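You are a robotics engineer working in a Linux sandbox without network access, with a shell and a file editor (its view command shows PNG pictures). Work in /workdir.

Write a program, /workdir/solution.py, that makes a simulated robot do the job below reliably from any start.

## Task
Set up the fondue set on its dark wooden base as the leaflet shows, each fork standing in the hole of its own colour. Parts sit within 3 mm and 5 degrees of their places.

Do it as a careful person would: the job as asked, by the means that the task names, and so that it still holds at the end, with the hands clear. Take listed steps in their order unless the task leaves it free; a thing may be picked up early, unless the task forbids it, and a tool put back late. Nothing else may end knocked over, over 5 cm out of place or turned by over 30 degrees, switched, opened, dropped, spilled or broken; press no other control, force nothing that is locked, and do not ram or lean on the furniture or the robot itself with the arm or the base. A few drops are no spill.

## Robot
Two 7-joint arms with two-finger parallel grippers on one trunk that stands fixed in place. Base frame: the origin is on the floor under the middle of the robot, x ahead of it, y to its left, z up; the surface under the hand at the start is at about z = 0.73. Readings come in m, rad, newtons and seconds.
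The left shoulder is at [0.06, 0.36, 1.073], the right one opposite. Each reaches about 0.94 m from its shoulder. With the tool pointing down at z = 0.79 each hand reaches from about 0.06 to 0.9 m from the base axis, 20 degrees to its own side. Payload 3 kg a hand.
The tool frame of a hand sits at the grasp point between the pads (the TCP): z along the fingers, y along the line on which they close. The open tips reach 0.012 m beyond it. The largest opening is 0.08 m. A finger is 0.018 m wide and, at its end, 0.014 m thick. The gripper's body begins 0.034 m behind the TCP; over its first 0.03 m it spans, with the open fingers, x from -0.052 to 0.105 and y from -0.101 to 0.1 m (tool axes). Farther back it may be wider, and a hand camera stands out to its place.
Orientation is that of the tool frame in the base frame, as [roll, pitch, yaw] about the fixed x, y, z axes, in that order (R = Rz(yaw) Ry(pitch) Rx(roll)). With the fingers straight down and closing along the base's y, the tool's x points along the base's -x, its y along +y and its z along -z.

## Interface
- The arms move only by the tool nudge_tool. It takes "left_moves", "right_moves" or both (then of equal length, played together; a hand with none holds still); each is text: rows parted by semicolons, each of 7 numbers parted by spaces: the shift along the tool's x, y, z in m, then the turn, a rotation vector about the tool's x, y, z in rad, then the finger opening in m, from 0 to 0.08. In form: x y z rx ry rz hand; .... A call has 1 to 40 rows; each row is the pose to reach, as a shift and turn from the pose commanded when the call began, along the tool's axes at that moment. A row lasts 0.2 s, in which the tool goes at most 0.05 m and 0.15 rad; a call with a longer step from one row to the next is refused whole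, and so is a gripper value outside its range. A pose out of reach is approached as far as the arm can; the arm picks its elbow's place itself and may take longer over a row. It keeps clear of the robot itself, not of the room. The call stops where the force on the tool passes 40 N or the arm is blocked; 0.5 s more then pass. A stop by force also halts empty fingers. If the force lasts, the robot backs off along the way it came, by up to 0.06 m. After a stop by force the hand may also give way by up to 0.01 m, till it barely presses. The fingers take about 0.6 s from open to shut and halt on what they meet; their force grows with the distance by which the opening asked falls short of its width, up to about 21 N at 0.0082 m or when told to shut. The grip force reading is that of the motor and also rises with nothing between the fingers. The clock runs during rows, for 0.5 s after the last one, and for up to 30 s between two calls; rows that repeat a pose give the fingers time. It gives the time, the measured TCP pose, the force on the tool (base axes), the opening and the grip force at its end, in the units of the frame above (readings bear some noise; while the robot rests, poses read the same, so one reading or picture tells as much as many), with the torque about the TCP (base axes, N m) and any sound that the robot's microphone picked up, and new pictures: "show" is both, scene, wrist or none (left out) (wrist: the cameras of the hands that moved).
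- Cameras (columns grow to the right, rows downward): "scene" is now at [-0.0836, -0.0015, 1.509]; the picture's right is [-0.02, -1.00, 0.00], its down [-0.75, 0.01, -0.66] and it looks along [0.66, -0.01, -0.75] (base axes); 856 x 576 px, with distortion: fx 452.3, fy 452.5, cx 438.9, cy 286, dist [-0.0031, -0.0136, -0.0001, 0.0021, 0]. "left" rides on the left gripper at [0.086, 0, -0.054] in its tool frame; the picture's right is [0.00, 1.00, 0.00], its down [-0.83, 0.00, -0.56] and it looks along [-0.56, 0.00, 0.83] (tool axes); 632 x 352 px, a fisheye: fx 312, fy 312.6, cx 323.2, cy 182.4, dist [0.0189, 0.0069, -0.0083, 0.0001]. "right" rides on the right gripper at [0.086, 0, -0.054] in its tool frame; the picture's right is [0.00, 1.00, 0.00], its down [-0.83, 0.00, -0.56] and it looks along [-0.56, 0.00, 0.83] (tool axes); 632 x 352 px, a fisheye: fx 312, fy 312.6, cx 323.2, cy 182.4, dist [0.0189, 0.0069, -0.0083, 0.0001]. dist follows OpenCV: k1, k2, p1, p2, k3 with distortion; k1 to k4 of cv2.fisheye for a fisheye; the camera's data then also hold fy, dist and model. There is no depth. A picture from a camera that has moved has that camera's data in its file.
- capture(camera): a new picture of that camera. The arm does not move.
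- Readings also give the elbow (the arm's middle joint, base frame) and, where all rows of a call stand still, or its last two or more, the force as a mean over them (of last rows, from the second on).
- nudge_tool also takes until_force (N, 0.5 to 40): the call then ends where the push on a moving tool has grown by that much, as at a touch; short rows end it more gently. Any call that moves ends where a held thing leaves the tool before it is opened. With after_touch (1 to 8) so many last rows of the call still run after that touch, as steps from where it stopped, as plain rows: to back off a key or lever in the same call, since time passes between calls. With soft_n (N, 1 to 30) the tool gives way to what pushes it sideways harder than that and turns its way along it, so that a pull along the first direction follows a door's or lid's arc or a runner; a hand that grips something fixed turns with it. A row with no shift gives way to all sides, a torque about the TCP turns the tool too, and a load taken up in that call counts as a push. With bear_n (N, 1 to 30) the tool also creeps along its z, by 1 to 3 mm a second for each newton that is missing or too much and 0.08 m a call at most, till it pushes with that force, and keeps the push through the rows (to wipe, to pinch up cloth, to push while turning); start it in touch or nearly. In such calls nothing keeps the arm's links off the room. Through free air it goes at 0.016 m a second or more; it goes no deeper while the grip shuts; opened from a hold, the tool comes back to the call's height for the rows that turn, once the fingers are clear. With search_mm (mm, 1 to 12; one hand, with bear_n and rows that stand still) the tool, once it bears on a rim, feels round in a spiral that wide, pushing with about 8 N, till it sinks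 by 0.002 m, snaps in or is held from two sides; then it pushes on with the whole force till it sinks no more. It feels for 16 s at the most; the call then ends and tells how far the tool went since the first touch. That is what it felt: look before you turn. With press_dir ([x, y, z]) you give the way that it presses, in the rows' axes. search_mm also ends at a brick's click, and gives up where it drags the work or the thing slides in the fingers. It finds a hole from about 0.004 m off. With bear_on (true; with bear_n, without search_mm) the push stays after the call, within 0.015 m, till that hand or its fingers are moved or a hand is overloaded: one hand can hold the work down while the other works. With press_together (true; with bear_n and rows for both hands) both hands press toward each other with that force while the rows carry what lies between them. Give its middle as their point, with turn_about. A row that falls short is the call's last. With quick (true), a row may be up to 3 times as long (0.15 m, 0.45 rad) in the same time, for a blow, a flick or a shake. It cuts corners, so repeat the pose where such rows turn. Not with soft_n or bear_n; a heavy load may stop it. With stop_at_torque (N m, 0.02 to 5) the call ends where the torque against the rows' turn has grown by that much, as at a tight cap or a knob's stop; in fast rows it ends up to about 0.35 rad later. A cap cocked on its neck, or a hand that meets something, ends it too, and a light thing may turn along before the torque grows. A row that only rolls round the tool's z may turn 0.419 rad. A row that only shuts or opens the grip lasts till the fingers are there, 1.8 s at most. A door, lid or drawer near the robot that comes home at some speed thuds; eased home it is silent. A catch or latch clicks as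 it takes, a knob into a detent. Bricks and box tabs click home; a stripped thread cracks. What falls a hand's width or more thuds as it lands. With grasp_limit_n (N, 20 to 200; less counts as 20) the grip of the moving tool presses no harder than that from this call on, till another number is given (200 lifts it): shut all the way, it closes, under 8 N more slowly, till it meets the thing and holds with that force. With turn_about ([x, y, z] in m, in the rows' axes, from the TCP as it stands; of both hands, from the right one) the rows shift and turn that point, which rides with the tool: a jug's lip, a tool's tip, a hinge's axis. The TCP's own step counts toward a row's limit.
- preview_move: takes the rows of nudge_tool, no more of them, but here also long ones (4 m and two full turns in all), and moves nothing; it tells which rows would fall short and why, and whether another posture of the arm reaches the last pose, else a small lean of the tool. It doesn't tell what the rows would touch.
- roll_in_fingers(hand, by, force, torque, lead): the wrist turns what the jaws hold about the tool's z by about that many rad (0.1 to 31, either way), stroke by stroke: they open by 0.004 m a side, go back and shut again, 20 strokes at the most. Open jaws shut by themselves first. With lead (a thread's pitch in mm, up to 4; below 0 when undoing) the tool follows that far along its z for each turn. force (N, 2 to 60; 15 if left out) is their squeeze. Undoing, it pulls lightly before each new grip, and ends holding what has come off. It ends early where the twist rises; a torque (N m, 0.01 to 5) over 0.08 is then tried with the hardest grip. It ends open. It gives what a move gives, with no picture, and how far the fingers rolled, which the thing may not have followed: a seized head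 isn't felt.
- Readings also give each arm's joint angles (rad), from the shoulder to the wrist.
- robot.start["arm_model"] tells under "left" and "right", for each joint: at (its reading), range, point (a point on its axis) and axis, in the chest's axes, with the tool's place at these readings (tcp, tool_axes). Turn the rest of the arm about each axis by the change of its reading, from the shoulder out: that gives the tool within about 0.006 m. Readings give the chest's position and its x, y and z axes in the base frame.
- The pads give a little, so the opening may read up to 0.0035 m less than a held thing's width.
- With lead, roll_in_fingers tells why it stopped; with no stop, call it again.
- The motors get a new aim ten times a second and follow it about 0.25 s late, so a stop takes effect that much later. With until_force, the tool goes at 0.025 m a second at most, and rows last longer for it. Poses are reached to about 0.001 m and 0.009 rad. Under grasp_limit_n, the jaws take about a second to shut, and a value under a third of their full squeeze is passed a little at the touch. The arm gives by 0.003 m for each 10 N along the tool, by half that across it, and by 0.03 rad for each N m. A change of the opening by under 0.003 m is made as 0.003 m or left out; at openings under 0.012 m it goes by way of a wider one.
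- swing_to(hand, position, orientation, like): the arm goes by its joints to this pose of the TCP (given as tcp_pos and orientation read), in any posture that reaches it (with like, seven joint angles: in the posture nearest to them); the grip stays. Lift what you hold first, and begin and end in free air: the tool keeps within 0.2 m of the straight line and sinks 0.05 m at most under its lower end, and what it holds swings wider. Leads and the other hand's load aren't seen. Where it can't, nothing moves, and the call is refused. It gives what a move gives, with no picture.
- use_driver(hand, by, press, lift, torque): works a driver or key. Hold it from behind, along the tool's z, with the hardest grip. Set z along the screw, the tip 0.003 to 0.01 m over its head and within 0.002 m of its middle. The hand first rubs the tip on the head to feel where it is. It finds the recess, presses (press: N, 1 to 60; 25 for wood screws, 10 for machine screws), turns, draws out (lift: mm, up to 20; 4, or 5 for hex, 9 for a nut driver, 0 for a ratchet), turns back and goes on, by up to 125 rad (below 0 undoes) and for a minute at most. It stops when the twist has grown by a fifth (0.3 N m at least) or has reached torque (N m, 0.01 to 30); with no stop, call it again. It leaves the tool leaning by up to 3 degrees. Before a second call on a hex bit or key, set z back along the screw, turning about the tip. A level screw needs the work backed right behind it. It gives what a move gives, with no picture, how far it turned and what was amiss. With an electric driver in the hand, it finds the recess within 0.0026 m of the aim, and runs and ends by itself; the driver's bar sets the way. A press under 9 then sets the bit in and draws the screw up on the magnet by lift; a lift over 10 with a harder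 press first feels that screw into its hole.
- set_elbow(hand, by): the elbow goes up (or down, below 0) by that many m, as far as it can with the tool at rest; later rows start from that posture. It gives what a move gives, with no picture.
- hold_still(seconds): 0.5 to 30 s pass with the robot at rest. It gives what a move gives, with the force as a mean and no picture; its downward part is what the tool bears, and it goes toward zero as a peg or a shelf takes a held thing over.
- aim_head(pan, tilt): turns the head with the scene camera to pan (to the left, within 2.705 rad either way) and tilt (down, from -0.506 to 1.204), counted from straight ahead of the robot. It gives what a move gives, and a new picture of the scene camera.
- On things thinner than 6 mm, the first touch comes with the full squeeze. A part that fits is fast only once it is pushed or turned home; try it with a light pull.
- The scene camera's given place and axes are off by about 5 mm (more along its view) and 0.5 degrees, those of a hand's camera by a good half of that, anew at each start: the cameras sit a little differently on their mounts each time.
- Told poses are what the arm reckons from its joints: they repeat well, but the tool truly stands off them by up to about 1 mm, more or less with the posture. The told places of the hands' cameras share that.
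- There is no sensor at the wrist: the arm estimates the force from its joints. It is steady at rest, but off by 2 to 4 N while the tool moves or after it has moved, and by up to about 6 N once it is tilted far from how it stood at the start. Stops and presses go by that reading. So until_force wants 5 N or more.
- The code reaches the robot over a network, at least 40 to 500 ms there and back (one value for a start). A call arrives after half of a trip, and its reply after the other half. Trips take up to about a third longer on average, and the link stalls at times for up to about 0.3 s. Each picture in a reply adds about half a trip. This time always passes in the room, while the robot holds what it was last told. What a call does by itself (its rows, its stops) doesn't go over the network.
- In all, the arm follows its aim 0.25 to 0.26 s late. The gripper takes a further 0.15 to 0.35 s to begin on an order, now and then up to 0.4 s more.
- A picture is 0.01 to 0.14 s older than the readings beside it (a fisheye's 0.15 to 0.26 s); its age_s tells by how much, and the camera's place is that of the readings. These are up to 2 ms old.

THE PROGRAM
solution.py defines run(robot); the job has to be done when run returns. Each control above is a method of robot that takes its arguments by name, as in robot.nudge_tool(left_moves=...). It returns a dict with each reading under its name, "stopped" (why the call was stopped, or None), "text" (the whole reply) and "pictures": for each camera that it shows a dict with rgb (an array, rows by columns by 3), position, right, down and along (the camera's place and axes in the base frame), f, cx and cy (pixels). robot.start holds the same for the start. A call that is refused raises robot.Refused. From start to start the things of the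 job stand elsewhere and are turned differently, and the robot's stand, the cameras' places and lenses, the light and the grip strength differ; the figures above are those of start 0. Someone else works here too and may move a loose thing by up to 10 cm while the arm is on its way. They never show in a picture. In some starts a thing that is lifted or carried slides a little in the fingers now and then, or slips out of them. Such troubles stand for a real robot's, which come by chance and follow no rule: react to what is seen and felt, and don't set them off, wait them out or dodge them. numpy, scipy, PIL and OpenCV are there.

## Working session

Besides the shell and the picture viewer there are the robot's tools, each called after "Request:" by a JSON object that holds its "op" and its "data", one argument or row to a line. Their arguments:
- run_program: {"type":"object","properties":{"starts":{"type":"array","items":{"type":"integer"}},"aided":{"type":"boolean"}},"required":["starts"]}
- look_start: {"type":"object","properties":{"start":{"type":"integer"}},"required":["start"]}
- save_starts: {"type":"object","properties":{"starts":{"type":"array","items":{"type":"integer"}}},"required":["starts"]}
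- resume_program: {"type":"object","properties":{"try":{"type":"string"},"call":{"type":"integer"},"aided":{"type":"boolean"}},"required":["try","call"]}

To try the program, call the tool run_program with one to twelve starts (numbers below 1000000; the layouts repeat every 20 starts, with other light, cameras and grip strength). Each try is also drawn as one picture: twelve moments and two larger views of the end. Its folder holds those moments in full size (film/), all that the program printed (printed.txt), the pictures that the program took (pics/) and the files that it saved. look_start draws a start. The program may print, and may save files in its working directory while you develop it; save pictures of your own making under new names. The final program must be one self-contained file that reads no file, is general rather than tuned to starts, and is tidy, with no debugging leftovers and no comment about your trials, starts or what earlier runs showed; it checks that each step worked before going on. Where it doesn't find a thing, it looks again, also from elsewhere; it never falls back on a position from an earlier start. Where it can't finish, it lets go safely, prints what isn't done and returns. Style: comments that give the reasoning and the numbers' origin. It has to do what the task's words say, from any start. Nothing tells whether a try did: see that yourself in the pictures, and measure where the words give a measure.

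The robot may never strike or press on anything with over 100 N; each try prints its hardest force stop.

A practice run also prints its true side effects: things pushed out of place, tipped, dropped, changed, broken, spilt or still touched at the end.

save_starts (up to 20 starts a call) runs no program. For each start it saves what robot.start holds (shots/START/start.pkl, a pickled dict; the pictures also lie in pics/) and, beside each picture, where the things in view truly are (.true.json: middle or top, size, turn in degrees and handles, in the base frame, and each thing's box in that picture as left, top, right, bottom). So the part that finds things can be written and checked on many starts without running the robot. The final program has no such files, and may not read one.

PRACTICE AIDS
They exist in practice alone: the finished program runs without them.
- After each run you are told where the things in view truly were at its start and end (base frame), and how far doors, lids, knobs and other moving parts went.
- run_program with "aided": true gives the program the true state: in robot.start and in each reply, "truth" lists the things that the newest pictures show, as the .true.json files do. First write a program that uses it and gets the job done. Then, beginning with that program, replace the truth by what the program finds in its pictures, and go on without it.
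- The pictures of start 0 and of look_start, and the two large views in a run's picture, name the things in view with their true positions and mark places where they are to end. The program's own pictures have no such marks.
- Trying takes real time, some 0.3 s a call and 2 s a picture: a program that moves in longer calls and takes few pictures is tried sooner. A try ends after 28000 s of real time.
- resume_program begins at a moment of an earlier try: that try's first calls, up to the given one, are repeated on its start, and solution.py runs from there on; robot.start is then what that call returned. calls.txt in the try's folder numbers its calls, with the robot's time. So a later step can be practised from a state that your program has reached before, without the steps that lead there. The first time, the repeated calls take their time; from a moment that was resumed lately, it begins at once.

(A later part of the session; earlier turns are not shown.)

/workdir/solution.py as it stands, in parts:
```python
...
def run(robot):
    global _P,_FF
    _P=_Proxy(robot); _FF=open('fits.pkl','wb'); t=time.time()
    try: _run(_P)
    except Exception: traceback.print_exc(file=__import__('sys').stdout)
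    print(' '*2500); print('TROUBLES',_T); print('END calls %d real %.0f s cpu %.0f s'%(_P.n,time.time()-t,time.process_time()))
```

```bash
cd /workdir; cat > dev/show.sh <<'EOF'
#!/bin/bash
# show.sh RUN FROM TO : log between call numbers, without good base fits
awk -v a=$2 -v b=$3 '/^   #[0-9]+/{n=substr($1,2)+0} n>=a && n<=b' /workdir/runs/$1*/printed.txt | grep -v "base sup 0.[789]\|base sup 1.00" | grep -v "^ *$" | cut -c1-${4:-175}
EOF
chmod +x dev/show.sh; sed -i "s/print(' '\*2500); //" dev/harness.py; echo ==== 1; dev/show.sh 011_start1 70 82 520; dev/show.sh 011_start1 100 140; dev/show.sh 011_start1 186 195 520
```

```text
==== 1
   #70 t185 R rows 3 {} -> p [ 667.7 -199.7  888. ] F [-1.  -2.8 -1.2] w 43.9  
   #71 t189 R rows 17 {'show': 'wrist'} -> p [ 804.2 -524.   823.8] F [ 1.  -0.5 -0.3] w 43.9  
      fit[63] ring sup 0.91 view 0.96 p [ 744.5 -530.5  745.8] d [-0.6  1.7  1. ] tilt 0.4 yaw -29.9 | vs truth [-0.5 -0.5 -0.7] tilt 0.0 yaw 90.0
      fit[64] ring sup 0.91 view 0.95 p [ 744.5 -530.5  745.8] d [-0. -0. -0.] tilt 0.4 yaw -30.1 | vs truth [-0.5 -0.5 -0.7] tilt 0.0 yaw 90.0
   plan ring right score 0.83 lean 0 target [-0. -0. 89.]
PICK ring
   #72 t194 R rows 19 {'until_force': 8} -> p [ 803.5 -522.7  754.6] F [-0.4 -0.7  0. ] w 43.9  
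   #73 t196 R rows 3 {} -> p [ 803.6 -522.5  754.5] F [-0.9  0.   0.6] w 23.5  
   #74 t197 R rows 4 {} -> p [ 803.4 -522.6  780.3] F [ 0.2 -0.4  0.1] w 0.0 TOUCH clock: 197.2 | left_tcp_pos: [0.4206, 0.6197, 1.119] | left_orientation: [3.14, -0.003, -2.545] | left_contact_force: [0.4, -1.5, -1.1] | left_torque: [0.22, 0.1, 0.04] | left_gripper_width: 0.08 | left_grasp_force: 0.0 | left_joint angles: [-0.3, -0.361, -0.291, 2.311, -0.112, 1.183, 0.066] | left_elbow: [0.0168, 0.3711, 1.3971] | right_tcp_pos: [0.8034, -0.5226, 0.7803] | right_orientation: [-3.134, 0.003, 1.702] | right_contact_fo
LET_GO ring
   #75 t199 R rows 3 {} -> p [ 803.2 -522.6  780.1] F [-0.9 -0.2  0.5] w 43.9  
   #76 t202 R rows 10 {'show': 'wrist'} -> p [ 803.  -522.7  850.5] F [-1.9 -1.9 -0.3] w 43.9  
ring: stopped in row 4 (right hand): the held thing left the tool; the commanded pose is now the measured one
CARRY ring
APPROACH ring
SEEK ring
   #77 t207 R rows 20 {} -> p [ 420.6 -619.4 1119.1] F [-1.  -2.  -1.9] w 43.9  
   #78 capture {'camera': 'scene'}
   plan ring right score 0.61 lean 0 target [-0. -0. 89.]
   #79 t214 R rows 22 {'show': 'wrist'} -> p [ 805.3 -533.6  823.1] F [ 1.  -1.3 -0.9] w 43.9  
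      fit[65] ring sup 0.80 view 0.95 p [ 744.8 -529.5  745.7] d [-1.6  2.9  1.8] tilt 0.5 yaw -31.8 | vs truth [-0.2 -0.5 -0.8] tilt 0.0 yaw 89.0
      fit[66] ring sup 0.89 view 0.96 p [ 744.8 -529.5  745.8] d [-0.  0.  0.] tilt 0.4 yaw -31.1 | vs truth [-0.2 -0.5 -0.7] tilt 0.0 yaw 89.0
   plan ring right score 0.81 lean 0 target [-0. -0. 89.]
PICK ring
   #80 t221 R rows 25 {'until_force': 8} -> p [ 803.4 -523.2  754.5] F [-1.3 -0.8 -1.6] w 43.9  
   #81 t222 R rows 3 {} -> p [ 803.5 -523.2  754.6] F [-1.  -0.9 -1.7] w 23.5  
   #82 t224 R rows 4 {} -> p [ 803.3 -523.3  779. ] F [ 0.2 -2.5 -1.6] w 23.5  
INSERT ring
   #100 t288 R rows 16 {'show': 'wrist'} -> p [ 670.7 -155.7  920.8] F [-2.2 -2.6 -4.4] w 4.2  
LINE_UP pot
      fit[82] pot sup 0.59 view 0.63 p [ 723.9 -198.1  846.7] d [-4.8  2.2 -4.5] tilt 2.3 yaw 87.9 | vs truth [-1.4  0.4  1.1] tilt 2.0 yaw 87.0
   #101 t290 R rows 7 {'show': 'wrist'} -> p [ 670.9 -157.1  917.4] F [-1.4 -2.4 -5.5] w 4.2  
      fit[84] pot sup 0.46 view 0.62 p [ 726.8 -206.4  848.5] d [-4.6 -3.5 -2.1] tilt 2.5 yaw 90.2 | vs truth [-2.1 -3.7  3. ] tilt 1.0 yaw 88.0
   #102 t292 R rows 6 {'show': 'wrist'} -> p [ 671.8 -153.4  912.8] F [-0.1 -2.1 -4.4] w 4.2  
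      fit[86] pot sup 0.49 view 0.63 p [ 728.6 -194.2  840.8] d [-4.   2.2 -3.5] tilt 2.5 yaw 91.2 | vs truth [-2.   0.2  2.2] tilt 2.0 yaw 88.0
   #103 t295 R rows 7 {'show': 'wrist'} -> p [ 672.4 -156.4  911.5] F [ 0.  -2.4 -6.5] w 4.2  
      fit[88] pot sup 0.63 view 0.63 p [ 726.4 -201.2  839.2] d [-4.7  1.9 -4.6] tilt 0.9 yaw 88.0 | vs truth [-2.  -0.2  0.7] tilt 0.0 yaw 87.0
   #104 t297 R rows 6 {'show': 'wrist'} -> p [ 670.2 -157.4  913.2] F [-0.6 -3.8 -4.2] w 4.2  
      fit[90] pot sup 0.44 view 0.62 p [ 726.3 -206.1  844. ] d [-4.7 -3.8 -2. ] tilt 2.4 yaw 90.6 | vs truth [-1.7 -3.4  3.4] tilt 1.0 yaw 89.0
      fit[91] pot sup 0.57 view 0.59 p [ 722.8 -208.7  842.7] d [-8.2 -6.4 -3.3] tilt 1.2 yaw 85.1 | vs truth [-5.4 -6.9  2.2] tilt 1.0 yaw 89.0
   #105 t301 R rows 20 {'until_force': 6} -> p [ 670.4 -155.1  910.2] F [-0.5 -3.5 -2.1] w 4.0 TOUCH 
   #106 t303 R rows 5 {'show': 'wrist'} -> p [ 670.9 -155.   923. ] F [ 0.2 -2.1 -6.6] w 4.2  
LINE_UP pot
      fit[93] pot sup 0.56 view 0.58 p [ 727.6 -200.3  851.4] d [0.8 0.1 2.9] tilt 0.1 yaw 89.6 | vs truth [-4.4 -7.3  1.9] tilt 1.0 yaw 94.0
   #107 t305 R rows 4 {'show': 'wrist'} -> p [ 671.  -154.5  917.6] F [-1.3 -1.7 -3.4] w 4.2  
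      fit[95] pot sup 0.53 view 0.60 p [ 727.6 -199.1  845.9] d [0.8 0.8 2.6] tilt 0.1 yaw 90.2 | vs truth [-4.4 -7.2  1.4] tilt 1.0 yaw 94.0
   #108 t306 R rows 4 {'show': 'wrist'} -> p [ 670.8 -155.6  913. ] F [-2.6 -2.7 -4. ] w 4.2  
      fit[97] pot sup 0.54 view 0.59 p [ 727.3 -200.4  841. ] d [0.7 0.7 2.6] tilt 0.2 yaw 90.1 | vs truth [-4.6 -7.4  1.5] tilt 1.0 yaw 94.0
   #109 t308 R rows 9 {'until_force': 6} -> p [ 670.5 -155.1  910.7] F [-2.4 -3.1 -1.2] w 4.0 TOUCH 
   #110 t310 R rows 5 {'show': 'wrist'} -> p [ 671.2 -156.1  922.7] F [-1.5 -2.6 -5.3] w 4.0  
LINE_UP pot
      fit[99] pot sup 0.57 view 0.59 p [ 727.4 -199.8  849.8] d [0.7 1.  2.4] tilt 0.9 yaw 90.5 | vs truth [-4.  -6.   1.3] tilt 1.0 yaw 94.0
   #111 t312 R rows 5 {'show': 'wrist'} -> p [ 669.7 -155.2  918.6] F [-1.5 -3.2 -6. ] w 4.2  
      fit[101] pot sup 0.55 view 0.59 p [ 726.9 -199.7  847. ] d [0.7 0.8 2.4] tilt 0.0 yaw 89.8 | vs truth [-4.1 -6.8  1.5] tilt 1.0 yaw 93.0
   #112 t313 R rows 4 {'show': 'wrist'} -> p [ 670.1 -155.5  912.6] F [-1.  -2.  -6.3] w 4.2  
      fit[103] pot sup 0.56 view 0.59 p [ 726.8 -200.3  841. ] d [0.5 0.7 2.4] tilt 0.0 yaw 89.7 | vs truth [-4.1 -6.3  1.5] tilt 1.0 yaw 93.0
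   #113 t315 R rows 9 {'until_force': 6} -> p [ 670.6 -155.4  910.6] F [-1.2 -1.9 -3.7] w 4.0 TOUCH 
   #114 t332 R rows 5 {'bear_n': 10, 'search_mm': 4} -> p [ 667.6 -156.1  909.8] F [ 0.3 -3.7  3.6] w 4.0  clock: 332.2 | left_tcp_pos: [0.4212, 0.6201, 1.1199] | left_orienta
   #115 t333 R rows 1 {} -> p [ 667.5 -155.3  910.4] F [-0.3 -3.9 -1.4] w 4.0  
   #116 t335 R rows 5 {'show': 'wrist'} -> p [ 670.  -155.2  921.8] F [ 0.3 -3.3 -5.5] w 4.0  
INSERT pot
   #117 t339 R rows 16 {'show': 'wrist'} -> p [713.  105.  830.4] F [-2.7 -1.6 -6.9] w 4.0  
LINE_UP pot
      fit[105] pot sup 0.54 view 0.62 p [784.  112.6 757.6] d [-2.   1.5 -3.5] tilt 2.5 yaw 133.1 | vs truth [0.8 0.  1. ] tilt 2.0 yaw 130.0
      fit[106] base sup 0.00 view 0.00 p [ 727.  -200.   738.7] d [0. 0. 0.] tilt 0.0 yaw 89.9 
   #118 t341 R rows 6 {'show': 'wrist'} -> p [712.2 107.2 827.2] F [-1.4 -0.3 -5.9] w 4.0  
      fit[107] pot sup 0.56 view 0.62 p [784.7 113.3 755.6] d [-1.8  1.5 -3.6] tilt 0.4 yaw 133.7 | vs truth [0.5 0.  1.1] tilt 0.0 yaw 130.0
      fit[108] base sup 0.00 view 0.00 p [ 727.  -200.   738.7] d [0. 0. 0.] tilt 0.0 yaw 89.9 
   #119 t342 R rows 4 {'show': 'wrist'} -> p [712.6 106.5 821.3] F [-2.6 -1.5 -5.7] w 4.0  
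      fit[109] pot sup 0.58 view 0.62 p [785.2 112.6 749.6] d [-1.8  1.6 -3.6] tilt 0.5 yaw 133.8 | vs truth [1.1 0.3 1.1] tilt 0.0 yaw 130.0
      fit[110] base sup 0.00 view 0.00 p [ 727.  -200.   738.7] d [0. 0. 0.] tilt 0.0 yaw 89.9 
   #120 t345 R rows 9 {'until_force': 6} -> p [712.5 106.1 812.2] F [-0.5 -1.2 -4.9] w 4.0 TOUCH 
   #121 t346 R rows 1 {} -> p [713.  106.2 812.6] F [-1.  -1.6 -5.6] w 4.0  
LET_GO pot
   #122 t348 R rows 3 {} -> p [713.5 107.3 812.7] F [-1.1 -2.   0.7] w 30.0  
   #123 t350 R rows 10 {'show': 'wrist'} -> p [713.3 106.6 882.8] F [-1.1 -2.2 -1.3] w 30.0  
pot: the pot does not go in
CARRY pot
APPROACH pot
   plan pot right score 0.69 lean 23 target [-0. -0. 92.]
   #124 t352 R rows 3 {'show': 'wrist'} -> p [712.4 105.  877.8] F [-1.3 -2.3  0.5] w 30.0  
      fit[111] pot sup 0.78 view 0.93 p [785.3 112.7 738.5] d [-0.   0.2 -1. ] tilt 0.0 yaw 133.5 | vs truth [ 0.3  0.7 -1. ] tilt 0.0 yaw 130.0
      fit[112] pot sup 0.80 view 0.97 p [785.3 112.7 738.5] d [ 0.  0. -0.] tilt 0.0 yaw 129.5 | vs truth [ 0.3  0.7 -1. ] tilt 0.0 yaw 130.0
   plan pot right score 0.67 lean 23 target [-0. -0. 92.]
PICK pot
   #125 t357 R rows 21 {'until_force': 8} -> p [712.6 101.5 806.1] F [-1.9 -2.9 -1.1] w 30.0  
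   #126 t359 R rows 3 {} -> p [713.4 101.1 806.6] F [ 0.1 -5.   0.2] w 4.0  
   #127 t360 R rows 3 {} -> p [712.1 100.5 827.2] F [-3.1 -2.6 -5.6] w 4.0  
INSERT pot
   #128 t364 R rows 16 {'show': 'wrist'} -> p [ 663.6 -163.3  919.2] F [-0.5 -2.5 -3.3] w 4.0  
LINE_UP pot
      fit[113] pot sup 0.49 view 0.44 p [ 726.6 -199.7  851.9] d [-0.5  0.7  1. ] tilt 1.0 yaw 90.1 | vs truth [ 0.2 -3.   0.4] tilt 1.0 yaw 93.0
   #129 t366 R rows 5 {'show': 'wrist'} -> p [ 663.6 -163.3  911.9] F [-2.5 -2.8 -4.6] w 4.0  
      fit[115] pot sup 0.43 view 0.51 p [ 729.1 -202.4  846.9] d [ 1.3 -1.5  1.8] tilt 2.5 yaw 90.5 | vs truth [ 0.9 -4.1  1.4] tilt 1.0 yaw 93.0
      fit[116] pot sup 0.46 view 0.44 p [ 726.3 -201.8  846.2] d [-1.5 -1.   1.1] tilt 0.2 yaw 91.3 | vs truth [-0.8 -4.7  0.7] tilt 1.0 yaw 93.0
   #130 t368 R rows 5 {'show': 'wrist'} -> p [ 665.6 -160.1  906.8] F [-1.6 -3.5 -3.7] w 4.0  
      fit[118] pot sup 0.47 view 0.44 p [ 727.6 -199.   840.6] d [-0.8  0.4  1. ] tilt 0.3 yaw 88.4 | vs truth [-0.2 -2.9  1.1] tilt 0.0 yaw 92.0
   #131 t370 R rows 5 {'show': 'wrist'} -> p [ 664.  -162.6  907.9] F [-1.1 -3.1 -3.2] w 4.0  
      fit[120] pot sup 0.44 view 0.44 p [ 727.3 -199.3  841.7] d [-0.9  0.3  1. ] tilt 0.1 yaw 90.0 | vs truth [-0.8 -3.3  1.2] tilt 1.0 yaw 93.0
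      fit[121] pot sup 0.34 view 0.40 p [ 728.5 -202.   843.6] d [ 0.4 -2.3  2.9] tilt 2.6 yaw 90.1 | vs truth [-0.4 -4.5  3. ] tilt 1.0 yaw 93.0
INSERT pot
   #132 t374 R rows 17 {'show': 'wrist'} -> p [713.  101.3 828. ] F [-1.4 -2.5 -6.1] w 4.0  
LINE_UP pot
      fit[122] pot sup 0.49 view 0.44 p [784.4 111.9 760.9] d [-0.8 -0.2  1.1] tilt 1.2 yaw 129.7 | vs truth [ 1.8 -2.4  0.4] tilt 1.0 yaw 133.0
      fit[123] base sup 0.00 view 0.00 p [ 727.  -199.8  738.4] d [0. 0. 0.] tilt 0.0 yaw 90.0 
   #133 t376 R rows 5 {'show': 'wrist'} -> p [712.8 100.4 819.2] F [-1.3 -1.  -4.9] w 4.0  
      fit[124] pot sup 0.46 view 0.44 p [784.9 112.5 753.2] d [-0.9 -0.3  1. ] tilt 0.2 yaw 129.7 | vs truth [ 1.9 -2.6  0.7] tilt 1.0 yaw 133.0
      fit[125] base sup 0.00 view 0.00 p [ 727.  -199.8  738.4] d [0. 0. 0.] tilt 0.0 yaw 90.0 
   #134 t378 R rows 4 {'show': 'wrist'} -> p [713.  101.  814.9] F [-0.6 -1.9 -5. ] w 4.0  
      fit[126] pot sup 0.46 view 0.44 p [785.1 113.  748.6] d [-0.9 -0.3  1. ] tilt 0.2 yaw 129.7 | vs truth [ 1.1 -3.1  0.1] tilt 1.0 yaw 133.0
      fit[127] base sup 0.00 view 0.00 p [ 727.  -199.8  738.4] d [0. 0. 0.] tilt 0.0 yaw 90.0 
   #135 t380 R rows 9 {'until_force': 6} -> p [713.2 101.4 806.2] F [ 0.  -2.4 -3.8] w 4.0 TOUCH 
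   #136 t381 R rows 1 {} -> p [713.5 101.2 806.5] F [-1.3 -2.2 -4.7] w 4.0  
LET_GO pot
   #137 t383 R rows 3 {} -> p [713.8 101.  807.2] F [-1.6 -3.6 -1. ] w 29.8  
   #138 t385 R rows 9 {'show': 'wrist'} -> p [713.7 100.8 876.9] F [-0.6 -3.3  0.7] w 29.8  
pot: the pot is not seen in the fingers
CARRY pot
APPROACH pot
   plan pot right score 0.66 lean 23 target [-0. -0. 92.]
   #139 t387 R rows 3 {'show': 'wrist'} -> p [712.8 101.2 876.4] F [-1.1 -3.2  0.2] w 29.8  
      fit[128] pot sup 0.74 view 1.00 p [784.6 116.9 738.5] d [-0.6  4.   0.3] tilt 0.0 yaw 129.6 | vs truth [ 0.6  0.9 -1. ] tilt 0.0 yaw 133.0
      fit[129] pot sup 0.79 view 1.00 p [784.6 116.9 738.5] d [ 0.  0. -0.] tilt 0.0 yaw 132.5 | vs truth [ 0.6  0.9 -1. ] tilt 0.0 yaw 133.0
   plan pot right score 0.67 lean 23 target [-0. -0. 92.]
PICK pot
   #140 t392 R rows 22 {'until_force': 8} -> p [711.9 110.6 805.7] F [-2.1 -3.9 -0.1] w 29.8  
   #186 t518 R rows 1 {} -> p [ 726.6 -327.3  925.7] F [-1.7 -1.7  1.1] w 8.0  
LET_GO fork
   #187 t520 R rows 3 {} -> p [ 726.3 -327.5  924.9] F [ 0.2 -1.6 -1.4] w 22.1  
   #188 t522 R rows 10 {'show': 'wrist'} -> p [ 726.2 -327.3  994.9] F [-0.8 -3.  -0.2] w 22.1  
      fit[173] fork sup 0.83 view 0.76 p [ 726.3 -328.1  748.5] d [-0.4 -0.5  0. ] tilt 0.3 yaw 89.9 | vs truth [-0.9 -0.7 -0.5] tilt 0.0 yaw 90.0
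   => fork off [0.  0.7 0. ] tilt 0.3 yaw -0.0 seated True
FIT_IN fork
CARRY fork
APPROACH fork
   plan fork right score 0.99 lean 0 target [-127.   50.   10.]
   #189 t528 R rows 24 {'show': 'wrist'} -> p [576.6 195.4 984.3] F [-1.6 -0.4 -1.7] w 22.1  
      fit[174] fork sup 0.83 view 0.77 p [576.6 193.9 738.5] d [ 1.6 -0.6 -0.1] tilt 0.4 yaw 90.1 | vs truth [ 0.9 -0.8 -0.5] tilt 0.0 yaw 90.0
   plan fork right score 0.97 lean 0 target [-127.   50.   10.]
PICK fork
   #190 t533 R rows 18 {'until_force': 8} -> p [575.1 194.7 915.8] F [-0.4 -1.4 -1.2] w 22.1  
   #191 t534 R rows 3 {} -> p [575.  194.7 915.7] F [-0.4 -1.3 -1.1] w 8.0  
   #192 t536 R rows 7 {} -> p [575.1 194.4 957.7] F [-0.1 -1.1 -2.1] w 0.0 TOUCH clock: 536.0 | left_tcp_pos: [0.4213, 0.6201, 1.1199] | left_orientation: [-3.142, 0.0, -2.541] | left_contact_force: [0.7, -0.1, 0.1] | left_torque: [0.07, 0.16, 0.05] | left_gripper_width: 0.0302 | left_grasp_force: 0.1 | left_joint angles: [-0.316, -0.36, -0.279, 2.309, -0.105, 1.182, 0.065] | left_elbow: [0.0179, 0.3699, 1.3971] | right_tcp_pos: [0.5751, 0.1944, 0.9577] | right_orientation: [-3.133, 0.011, 3.14] | right_contact_for
LET_GO fork
   #193 t538 R rows 3 {} -> p [575.1 194.4 957.3] F [-0.2 -1.  -1.9] w 22.1  
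   #194 t540 R rows 10 {'show': 'wrist'} -> p [ 575.   194.6 1027.6] F [-0.6 -3.  -1.6] w 22.1  
fork: stopped in row 6 (right hand): the held thing left the tool; the commanded pose is now the measured one
CARRY fork
APPROACH fork
SEEK fork
fork: the fork was not found
CARRY fork
APPROACH fork
SEEK fork
fork: the fork was not found
CARRY fork
APPROACH fork
SEEK fork
fork: the fork was not found
CARRY fork
APPROACH fork
SEEK fork
fork: the fork was not found
Not done: the fork is not in its place
   #195 t548 R rows 34 {} -> p [ 419.5 -620.6 1118.9] F [ 0.3 -2.6 -0.8] w 22.1  
TROUBLES ['#74 stopped in row 4 (right hand): the held thing left the tool; the comma', '#116 the pot does not go in', '#131 the pot is not seen in the fingers', '#192 stopped in row 6 (right hand): the held thing left the tool; the comma', '#194 the fork was not found', '#194 the fork was not found', '#194 the fork was not found', '#194 the fork was not found', '#194 the fork is not in its place']
END calls 195 real 646 s cpu 46 s
```

View /workdir/runs/011_start1/film.png

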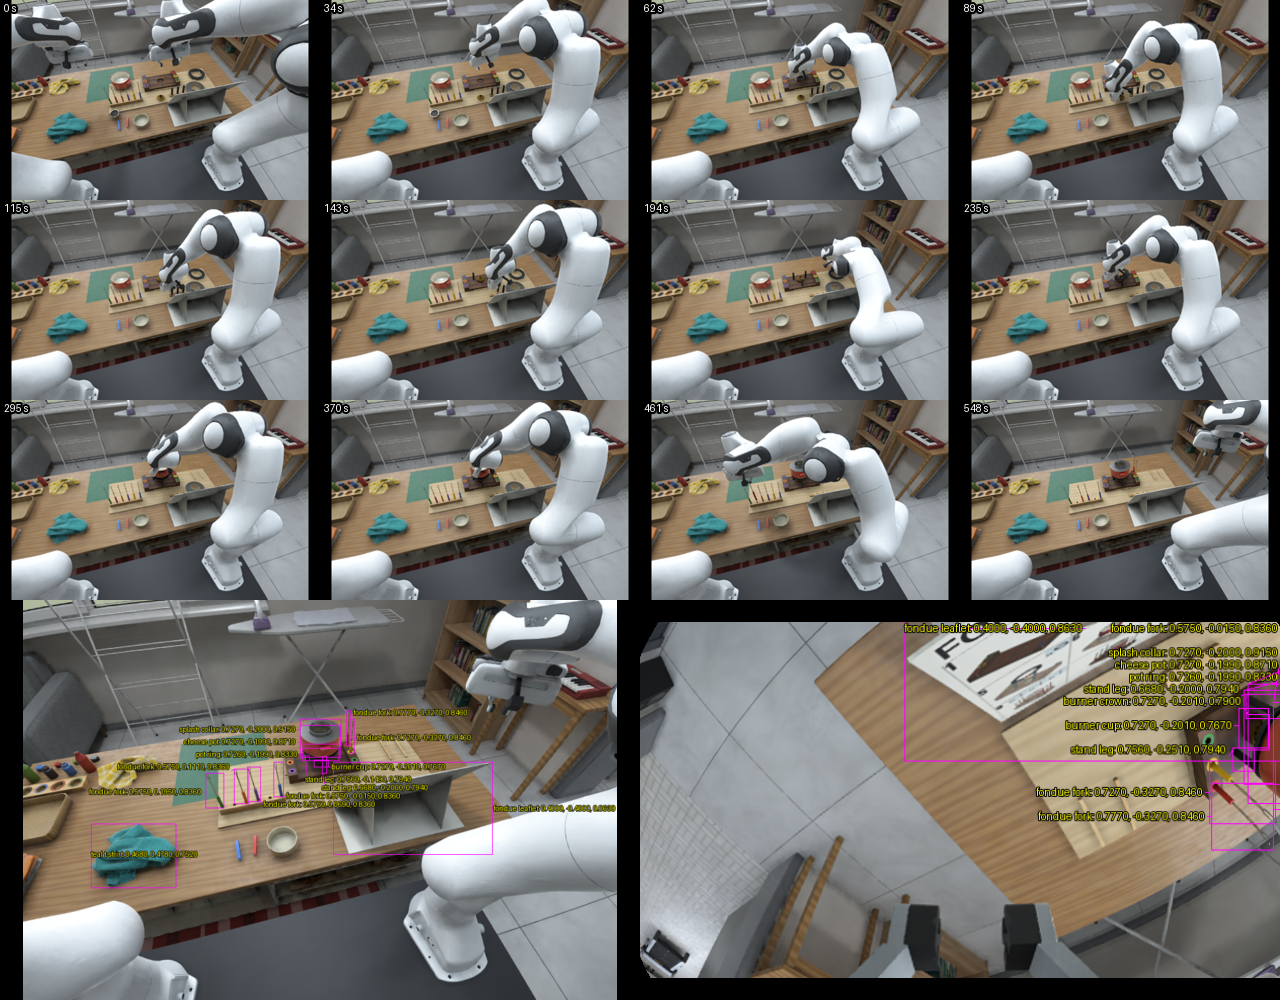

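```bash
cd /workdir && wc -l src/* dev/* && cat src/10_core.py
```

```text
   432 src/10_core.py
   266 src/20_space.py
   245 src/30_kit.py
   190 src/40_table.py
   153 src/50_moves.py
   293 src/60_job.py
   105 dev/aided1.py
     4 dev/build.sh
    48 dev/cam.py
    33 dev/geo_base.py
    46 dev/geo_fingers.py
    36 dev/geo_parts.py
    19 dev/geo_view.py
    67 dev/harness.py
    74 dev/lib.py
    27 dev/lib0.py
    10 dev/logmont.py
    11 dev/mont.py
     3 dev/show.sh
     9 dev/t_dead.py
    10 dev/t_find.py
    15 dev/t_fork.py
    22 dev/t_outl.py
    15 dev/t_parts.py
    31 dev/t_plan.py
    37 dev/t_pot.py
    13 dev/t_wrist.py
  2214 total
import copy
import itertools

import cv2
import numpy as np
from scipy.optimize import linear_sum_assignment
from scipy.spatial.transform import Rotation

X, Y, Z = np.eye(3)


# ---------------------------------------------------------------------------------------------
# Poses
# ---------------------------------------------------------------------------------------------

def unit(v):
    v = np.asarray(v, float)
    return v / (np.linalg.norm(v, axis=-1, keepdims=True) + 1e-12)


def rot(vector):
    """Rotation matrix of a rotation vector."""
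    return cv2.Rodrigues(np.asarray(vector, float))[0]


def rotvec(matrix):
    return Rotation.from_matrix(matrix).as_rotvec()


def wrap(angle, period=2 * np.pi):
    return (angle + period / 2) % period - period / 2


def heading(angle):
    return np.array([np.cos(angle), np.sin(angle), 0.0])


def swing(a, b):
    """The smallest rotation that takes direction a to direction b."""
    axis = np.cross(a, b)
    return rot(unit(axis) * np.arctan2(np.linalg.norm(axis), np.dot(a, b)))


class Pose:
    """A rigid placement: `a @ b` chains two, `a(points)` carries points into a's parent frame."""

    def __init__(self, p=(0, 0, 0), R=None):
        self.p = np.array(p, float)
        self.R = np.eye(3) if R is None else np.array(R, float)

    def __matmul__(self, other):
        return Pose(self.p + self.R @ other.p, self.R @ other.R)

    def __call__(self, points):
        return np.asarray(points, float) @ self.R.T + self.p

    def inv(self):
        return Pose(-self.R.T @ self.p, self.R.T)

    def shifted(self, by):
        return Pose(self.p + by, self.R)

    def stepped(self, x):
        """Shifted by x[:3] and turned about its own origin by x[3:], both in its own axes."""
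        return self @ Pose(x[:3], rot(x[3:6]))

    def toward(self, other, share):
        return Pose(self.p + share * (other.p - self.p),
                    self.R @ rot(share * rotvec(self.R.T @ other.R)))

    @property
    def axis(self):
        return self.R[:, 2]

    @property
    def tilt(self):
        return np.arccos(np.clip(self.R[2, 2], -1, 1))

    @property
    def yaw(self):
        level = swing(self.axis, Z) @ self.R
        return np.arctan2(level[1, 0], level[0, 0])


def upright(p, yaw=0.0):
    return Pose(p, rot(yaw * Z))


def carried(points, p, R):
    """Points (n, 3) placed at each of many poses (p, R)."""
    turned = np.matmul(points.astype(np.float32), np.swapaxes(R, -1, -2).astype(np.float32))
    return turned + p[..., None, :].astype(np.float32)


def grid(*spans):
    """All points of a grid about zero; each span is (half of its length, step)."""
    ticks = [np.arange(-round(half / step), round(half / step) + 1) * step for half, step in spans]
    return np.stack(np.meshgrid(*ticks, indexing="ij"), -1)


def ring_points(radius, z, count, at=(0, 0)):
    angles = (np.arange(count) + 0.5) * 2 * np.pi / count
    return np.column_stack([at[0] + radius * np.cos(angles), at[1] + radius * np.sin(angles),
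                            np.full(count, z)])


class Solid:
    """A body made of tubes about its z axis (inner radius, outer radius, bottom, top) and of
    boxes (low corner, high corner)."""

    def __init__(self, tubes=(), boxes=()):
        self.tubes = np.array(tubes, float).reshape(-1, 4)
        self.boxes = np.array(boxes, float).reshape(-1, 2, 3)

    def points(self, gap):
        """Points on its faces, at most `gap` apart."""
        def ticks(a, b):
            return np.linspace(a, b, int(np.ceil((b - a) / gap)) + 1)

        found = []
        for inner, outer, z0, z1 in self.tubes:
            levels = [(r, z) for r in ticks(inner, outer) for z in (z0, z1)]
            levels += [(r, z) for r in (inner, outer) if r for z in ticks(z0, z1)[1:-1]]
            found += [ring_points(r, z, int(2 * np.pi * r / gap) + 1) for r, z in levels]
        for box, flat in itertools.product(self.boxes, range(3)):
            spans = [box[:, i] if i == flat else ticks(*box[:, i]) for i in range(3)]
            found.append(np.stack(np.meshgrid(*spans), -1).reshape(-1, 3))
        return np.concatenate(found)

    def hides(self, points, eye, skin=0.0005):
        """Whether the lines from `points` to `eye` pass deeper than `skin` through the body."""
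        p = points[:, None]
        d = eye - p + 1e-12
        a, b = (self.boxes[:, 0] + skin - p) / d, (self.boxes[:, 1] - skin - p) / d
        in_box = np.maximum(np.minimum(a, b).max(-1), 0) < np.minimum(np.maximum(a, b).min(-1), 1)
        inner, outer, z0, z1 = self.tubes.T
        a, b = (z0 + skin - p[..., 2]) / d[..., 2], (z1 - skin - p[..., 2]) / d[..., 2]
        enter, leave = np.maximum(np.minimum(a, b), 0), np.minimum(np.maximum(a, b), 1)
        closest = -np.sum(p[..., :2] * d[..., :2], -1) / np.sum(d[..., :2] ** 2, -1)
        first, last, least = (np.hypot(p[..., 0] + t * d[..., 0], p[..., 1] + t * d[..., 1])
                              for t in (enter, leave, np.clip(closest, enter, leave)))
        in_tube = (enter < leave) & (least < outer - skin) & (np.maximum(first, last) > inner + skin)
        return in_box.any(1) | in_tube.any(1)


# ---------------------------------------------------------------------------------------------
# Pictures, and fitting models to their edges
# ---------------------------------------------------------------------------------------------

class View:
    """A picture with its lens, its camera's pose (axes: right, down, along) and the placed
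    solids that may stand in the line of sight."""

    def __init__(self, picture):
        self.rgb = np.asarray(picture["rgb"], np.float32)
        self.smooth = cv2.GaussianBlur(self.rgb, (0, 0), 0.7)
        self.focal = np.array([picture["f"], picture.get("fy", picture["f"])], float)
        self.centre = np.array([picture["cx"], picture["cy"]], float)
        self.dist = np.array(picture.get("dist", np.zeros(5)), float)
        self.fisheye = picture.get("model") == "fisheye"
        axes = np.column_stack([picture["right"], picture["down"], picture["along"]])
        u, _, vt = np.linalg.svd(axes)
        self.pose = Pose(picture["position"], u @ vt)
        self.arm = None
        self.screens = []

    def behind(self, screens):
        view = copy.copy(self)
        view.screens = self.screens + screens
        return view

    def project(self, points):
        local = (np.asarray(points) - self.pose.p) @ self.pose.R
        x, y, z = local[..., 0], local[..., 1], local[..., 2]
        k = self.dist
        if self.fisheye:
            r = np.hypot(x, y) + 1e-12
            t = np.minimum(np.arctan2(r, z), 1.6)
            t2 = t * t
            s = t * (1 + t2 * (k[0] + t2 * (k[1] + t2 * (k[2] + t2 * k[3])))) / r
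            u, v = x * s, y * s
        else:
            z = np.maximum(z, 1e-3)
            x, y = x / z, y / z
            r2 = np.minimum(x * x + y * y, 2.5)
            s = 1 + r2 * (k[0] + r2 * (k[1] + r2 * k[4]))
            u = x * s + 2 * k[2] * x * y + k[3] * (r2 + 2 * x * x)
            v = y * s + k[2] * (r2 + 2 * y * y) + 2 * k[3] * x * y
        return np.stack([u, v], -1) * self.focal + self.centre

    def read(self, pixels):
        """The colours at these pixel positions, interpolated."""
        flat = np.asarray(pixels, np.float32).reshape(-1, 2)
        padded = np.zeros(((len(flat) // 1024 + 1) * 1024, 2), np.float32)
        padded[:len(flat)] = flat
        out = cv2.remap(self.smooth, padded.reshape(-1, 1024, 2), None, cv2.INTER_LINEAR,
                        borderMode=cv2.BORDER_REPLICATE)
        return out.reshape(-1, 3)[:len(flat)].reshape(np.shape(pixels)[:-1] + (3,))

    def frames(self, pixels):
        """Which pixels lie in the picture; a fisheye's corners are black from 1.1 f on."""
        size = np.array(self.rgb.shape[1::-1])
        inside = np.all((pixels > 3) & (pixels < size - 4), -1)
        if self.fisheye:
            inside &= np.linalg.norm(pixels - self.centre, axis=-1) < 1.1 * self.focal[0]
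        return inside

    def sees(self, points):
        seen = self.frames(self.project(points))
        for pose, solid in self.screens:
            inverse = pose.inv()
            seen[seen] = ~solid.hides(inverse(points[seen]), inverse(self.pose.p))
        return seen

    def colours(self, points):
        """The colours of those points that are in sight."""
        return self.read(self.project(points[self.sees(points)]))


# An edge's contrast is the colour weighting that rises from its inner side to its outer side.
ANY = np.zeros(3)
DARK_INSIDE = np.ones(3) / np.sqrt(3)
BRIGHT_INSIDE = -DARK_INSIDE


class Edges:
    """Sample points on a model's edges, each with its tangent, outward direction and contrast."""

    FIELDS = ("points", "tangents", "outward", "contrast")

    def __init__(self, points, tangents, outward, contrast=ANY):
        self.points = np.asarray(points, float)
        self.tangents, self.outward, self.contrast = (
            np.broadcast_to(a, self.points.shape) for a in (tangents, outward, contrast))

    @staticmethod
    def join(pieces):
        return Edges(*(np.concatenate([getattr(piece, name) for piece in pieces])
                       for name in Edges.FIELDS))

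    def only(self, keep):
        return Edges(*(getattr(self, name)[keep] for name in self.FIELDS))

    def placed(self, pose):
        return Edges(pose(self.points), self.tangents @ pose.R.T, self.outward @ pose.R.T,
                     self.contrast)


def circle(radius, z, contrast=ANY, count=48, at=(0, 0)):
    outward = ring_points(1, 0, count)
    return Edges(ring_points(radius, z, count, at), np.cross(Z, outward), outward, contrast)


def line(a, b, outward, contrast=ANY, count=12):
    a, b = np.array(a, float), np.array(b, float)
    return Edges(np.linspace(a, b, count), unit(b - a), outward, contrast)


def flanks(radius, z0, z1, eye, contrast=ANY, count=12):
    """The two outlines of a cylinder about the z axis, as seen from the point `eye`."""
    bearing = np.arctan2(eye[1], eye[0])
    spread = np.arccos(min(radius / max(np.hypot(eye[0], eye[1]), 1e-6), 1.0))
    sides = [heading(bearing + sign * spread) for sign in (1, -1)]
    return Edges.join([line(radius * s + z0 * Z, radius * s + z1 * Z, s, contrast,
                            count if spread > 0.3 else 0) for s in sides])


def rim(radius, z, wall, face, eye, contrast=ANY, crease=None, count=48):
    """Where a round wall (1: it faces outward, -1: inward) meets a flat face (1: up, -1: down).

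    Where just one of the two is seen, the rim stands against the background with `contrast`;
    where both are, it is a crease, which counts only if its contrast (from face to wall) is given.
    """
    ring = circle(radius, z, count=count)
    sight = eye - ring.points
    wall_seen, face_seen = wall * np.sum(ring.outward * sight, 1) > 0, face * sight[:, 2] > 0
    both = (wall_seen & face_seen)[:, None]
    edges = Edges(ring.points, ring.tangents, wall * ring.outward + np.where(both, -face, face) * Z,
                  np.where(both, ANY if crease is None else crease, contrast))
    return edges.only((wall_seen != face_seen) | (both[:, 0] & (crease is not None)))


def box_outline(low, high, eye, contrast=ANY, gap=0.004, rounding=0.0):
    """The edges of a box that stand against the background; they may be rounded."""
    low, high, axes = np.add(low, rounding), np.subtract(high, rounding), np.eye(3)
    pieces = []
    for i, j, k in ((0, 1, 2), (1, 2, 0), (2, 0, 1)):
        for sj, sk in itertools.product((-1, 1), repeat=2):
            corner = sj * axes[j] + sk * axes[k]
            middle = (low + high + corner * (high - low)) / 2
            if (sj * (eye - middle)[j] > 0) != (sk * (eye - middle)[k] > 0):
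                outward = unit(np.cross(axes[i], eye - middle))
                outward *= np.sign(outward @ corner)
                middle, half = middle + rounding * outward, (high - low)[i] / 2
                pieces.append(line(middle - half * axes[i], middle + half * axes[i], outward,
                                   contrast, int(2 * half / gap) + 1))
    return Edges.join(pieces)


def edges_in_sight(view, outline, pose):
    """The model's edges that the view can see at this pose (in the model's frame), their
    normals in the picture, and their share of all the edges that face the camera."""
    edges = outline(pose.inv()(view.pose.p))
    seen = view.sees(pose(edges.points))
    edges = edges.only(seen)
    placed = edges.placed(pose)
    pixels = view.project(placed.points)
    along = unit(view.project(placed.points + 1e-4 * placed.tangents) - pixels)
    normals = np.column_stack([along[:, 1], -along[:, 0]])
    out = view.project(placed.points + 1e-4 * placed.outward) - pixels
    normals *= np.where(np.sum(normals * out, 1) < 0, -1, 1)[:, None]
    return edges, normals, seen.sum() / max(len(seen), 1)


def edge_rise(inner, outer, contrast):
    """The step between the colours on an edge's two sides (..., 3), and the same as a share of
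    their brightness. That makes an edge in the shade count like one in the light; the 25 grey
    levels added keep the grain of dark areas from counting."""
    step = outer - inner
    rise = np.where(contrast.any(-1), np.einsum("...c,...c", step, contrast),
                    np.sqrt(np.einsum("...c,...c", step, step)))
    return rise, rise / ((outer + inner) @ np.full(3, 1 / 6) + 25)


def score_edges(view, pixels, normals, contrast, gap):
    """From 0 to 1, how well sets of edge points (..., n, 2) lie within `gap` pixels of edges."""
    _, strength = edge_rise(view.read(pixels - gap * normals), view.read(pixels + gap * normals),
                            contrast)
    found = np.tanh(np.maximum(strength, 0) / 0.4) * view.frames(pixels)
    return found.sum(-1) / max(len(normals), 1)


def match_edges(view, pixels, normals, contrast, reach):
    """Looks for each edge point up to `reach` pixels along its normal. Gives the pixels found
    and a weight from 0 (nothing there) to 1 (a clear edge)."""
    along = np.column_stack([-normals[:, 1], normals[:, 0]])
    steps = np.arange(-np.ceil(reach) - 1.5, np.ceil(reach) + 1.6, 0.5)
    probes = pixels[:, None] + steps[None, :, None] * normals[:, None]
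    profile = np.mean([view.read(probes + s * along[:, None]) for s in (-1, 0, 1)], 0)
    rise, strength = edge_rise(profile[:, :-4], profile[:, 4:], contrast[:, None])
    steps, left, mid, right = steps[3:-3], rise[:, :-2], rise[:, 1:-1], rise[:, 2:]
    peaks = np.where((mid >= left) & (mid > right), np.maximum(strength[:, 1:-1], 0), 0)
    best = np.argmax(np.sqrt(peaks) * np.exp(-0.5 * (steps / reach) ** 2), 1)
    rows = np.arange(len(pixels))
    a, b, c = left[rows, best], mid[rows, best], right[rows, best]
    offset = steps[best] + 0.5 * np.clip(0.5 * (a - c) / (a - 2 * b + c - 1e-9), -0.5, 0.5)
    return pixels + offset[:, None] * normals, np.clip((peaks[rows, best] - 0.04) / 0.12, 0, 1)


class Fit:
    """A fitted pose, the share of its visible edges that were found in place (support), the
    share that was visible, and a merit that also counts against straying from the guess."""

    def __init__(self, pose, support, in_view, oddness):
        self.pose, self.support, self.in_view = pose, support, in_view
        self.merit = support * min(in_view / 0.3, 1) - 0.004 * oddness


class Guess:
    """A pose and how far it may be off: three shifts and three turns (0 for what is known), in
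    the axes and about the origin of `frame`, which is the pose itself if left out."""

    def __init__(self, pose, sigma, frame=None):
        self.frame = frame or pose
        self.relative = self.frame.inv() @ pose
        self.sigma = np.asarray(sigma, float)
        self.free = np.flatnonzero(self.sigma)

    def at(self, x):
        return self.frame.stepped(x) @ self.relative

    def oddness(self, x):
        return np.sum((x[..., self.free] / self.sigma[self.free]) ** 2, -1)


def refine(views, outline, guess, x=None, reaches=(4, 2.5, 2, 1.5)):
    """Moves a model from guess.at(x) until its edges lie on those of the pictures.

    outline(eye) gives the model's edges in its own frame for a camera at `eye` in that frame.
    """
    x = np.zeros(6) if x is None else x.copy()
    free, sigma = guess.free, guess.sigma[guess.free]
    for reach in reaches:
        pose, matches, weights, shares = guess.at(x), [], [], []
        for view in views:
            edges, normals, share = edges_in_sight(view, outline, pose)
            found, weight = match_edges(view, view.project(pose(edges.points)), normals,
                                        edges.contrast, reach)
            matches.append((view, edges.points, found, normals))
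            weights.append(weight)
            shares.append(share)

        def misses(x):
            pose = guess.at(x)
            return np.concatenate([np.sum((view.project(pose(points)) - found) * normals, 1)
                                   for view, points, found, normals in matches])

        weight, miss = np.concatenate(weights), misses(x)
        slopes = np.column_stack([(misses(x + 1e-5 * np.eye(6)[i]) - miss) / 1e-5 for i in free])
        step = np.zeros(len(free))
        for scale in (reach / 2, reach / 3, reach / 4, reach / 4):
            # Neighbouring points share their errors, so each counts as good to one pixel only.
            w = weight / (1 + ((miss + slopes @ step) / scale) ** 2) ** 2
            step = -np.linalg.solve(slopes.T @ (w[:, None] * slopes) + np.diag(sigma ** -2.0),
                                    slopes.T @ (w * miss) + x[free] / sigma ** 2)
        x[free] += step
    support = np.sum(weight * (np.abs(misses(x)) < 1.0)) / max(len(weight), 1)
    return Fit(guess.at(x), support, max(shares), guess.oddness(x))


def search(views, outline, guess):
    """Like refine, for a guess that may be many pixels off: a population of poses drawn from
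    it is bred toward the first view's edges, and its best is refined beside the guess itself."""
    view, random, count, kept = views[0], np.random.default_rng(0), 500, 40
    best = np.zeros((1, 6))
    for round_, gap in enumerate((4, 4, 3, 3, 2, 2, 1.5, 1.5)):
        edges, normals, _ = edges_in_sight(view, outline, guess.at(best[0] * (round_ > 3)))
        some = slice(None, None, len(normals) // 100 + 1)
        if round_:
            a, b, c = best[random.integers(len(best), size=(3, count))]
            x = a + random.random((count, 1)) * (b - c) * 0.7
            x += random.normal(size=x.shape) * guess.sigma * 0.15 * 0.7 ** round_
        else:
            x = random.normal(size=(3 * count, 6)) * guess.sigma
        x = np.concatenate([best, x])
        points = carried(guess.relative(edges.points[some]), x[:, :3],
                         Rotation.from_rotvec(x[:, 3:]).as_matrix())
        scores = score_edges(view, view.project(guess.frame(points)), normals[some],
                             edges.contrast[some], gap) - 0.003 * guess.oddness(x)
        best = x[np.argsort(-scores)[:kept]]
    fits = [refine(views, outline, guess, x) for x in (None, best[0])]
    return max(fits, key=lambda fit: fit.merit)
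```

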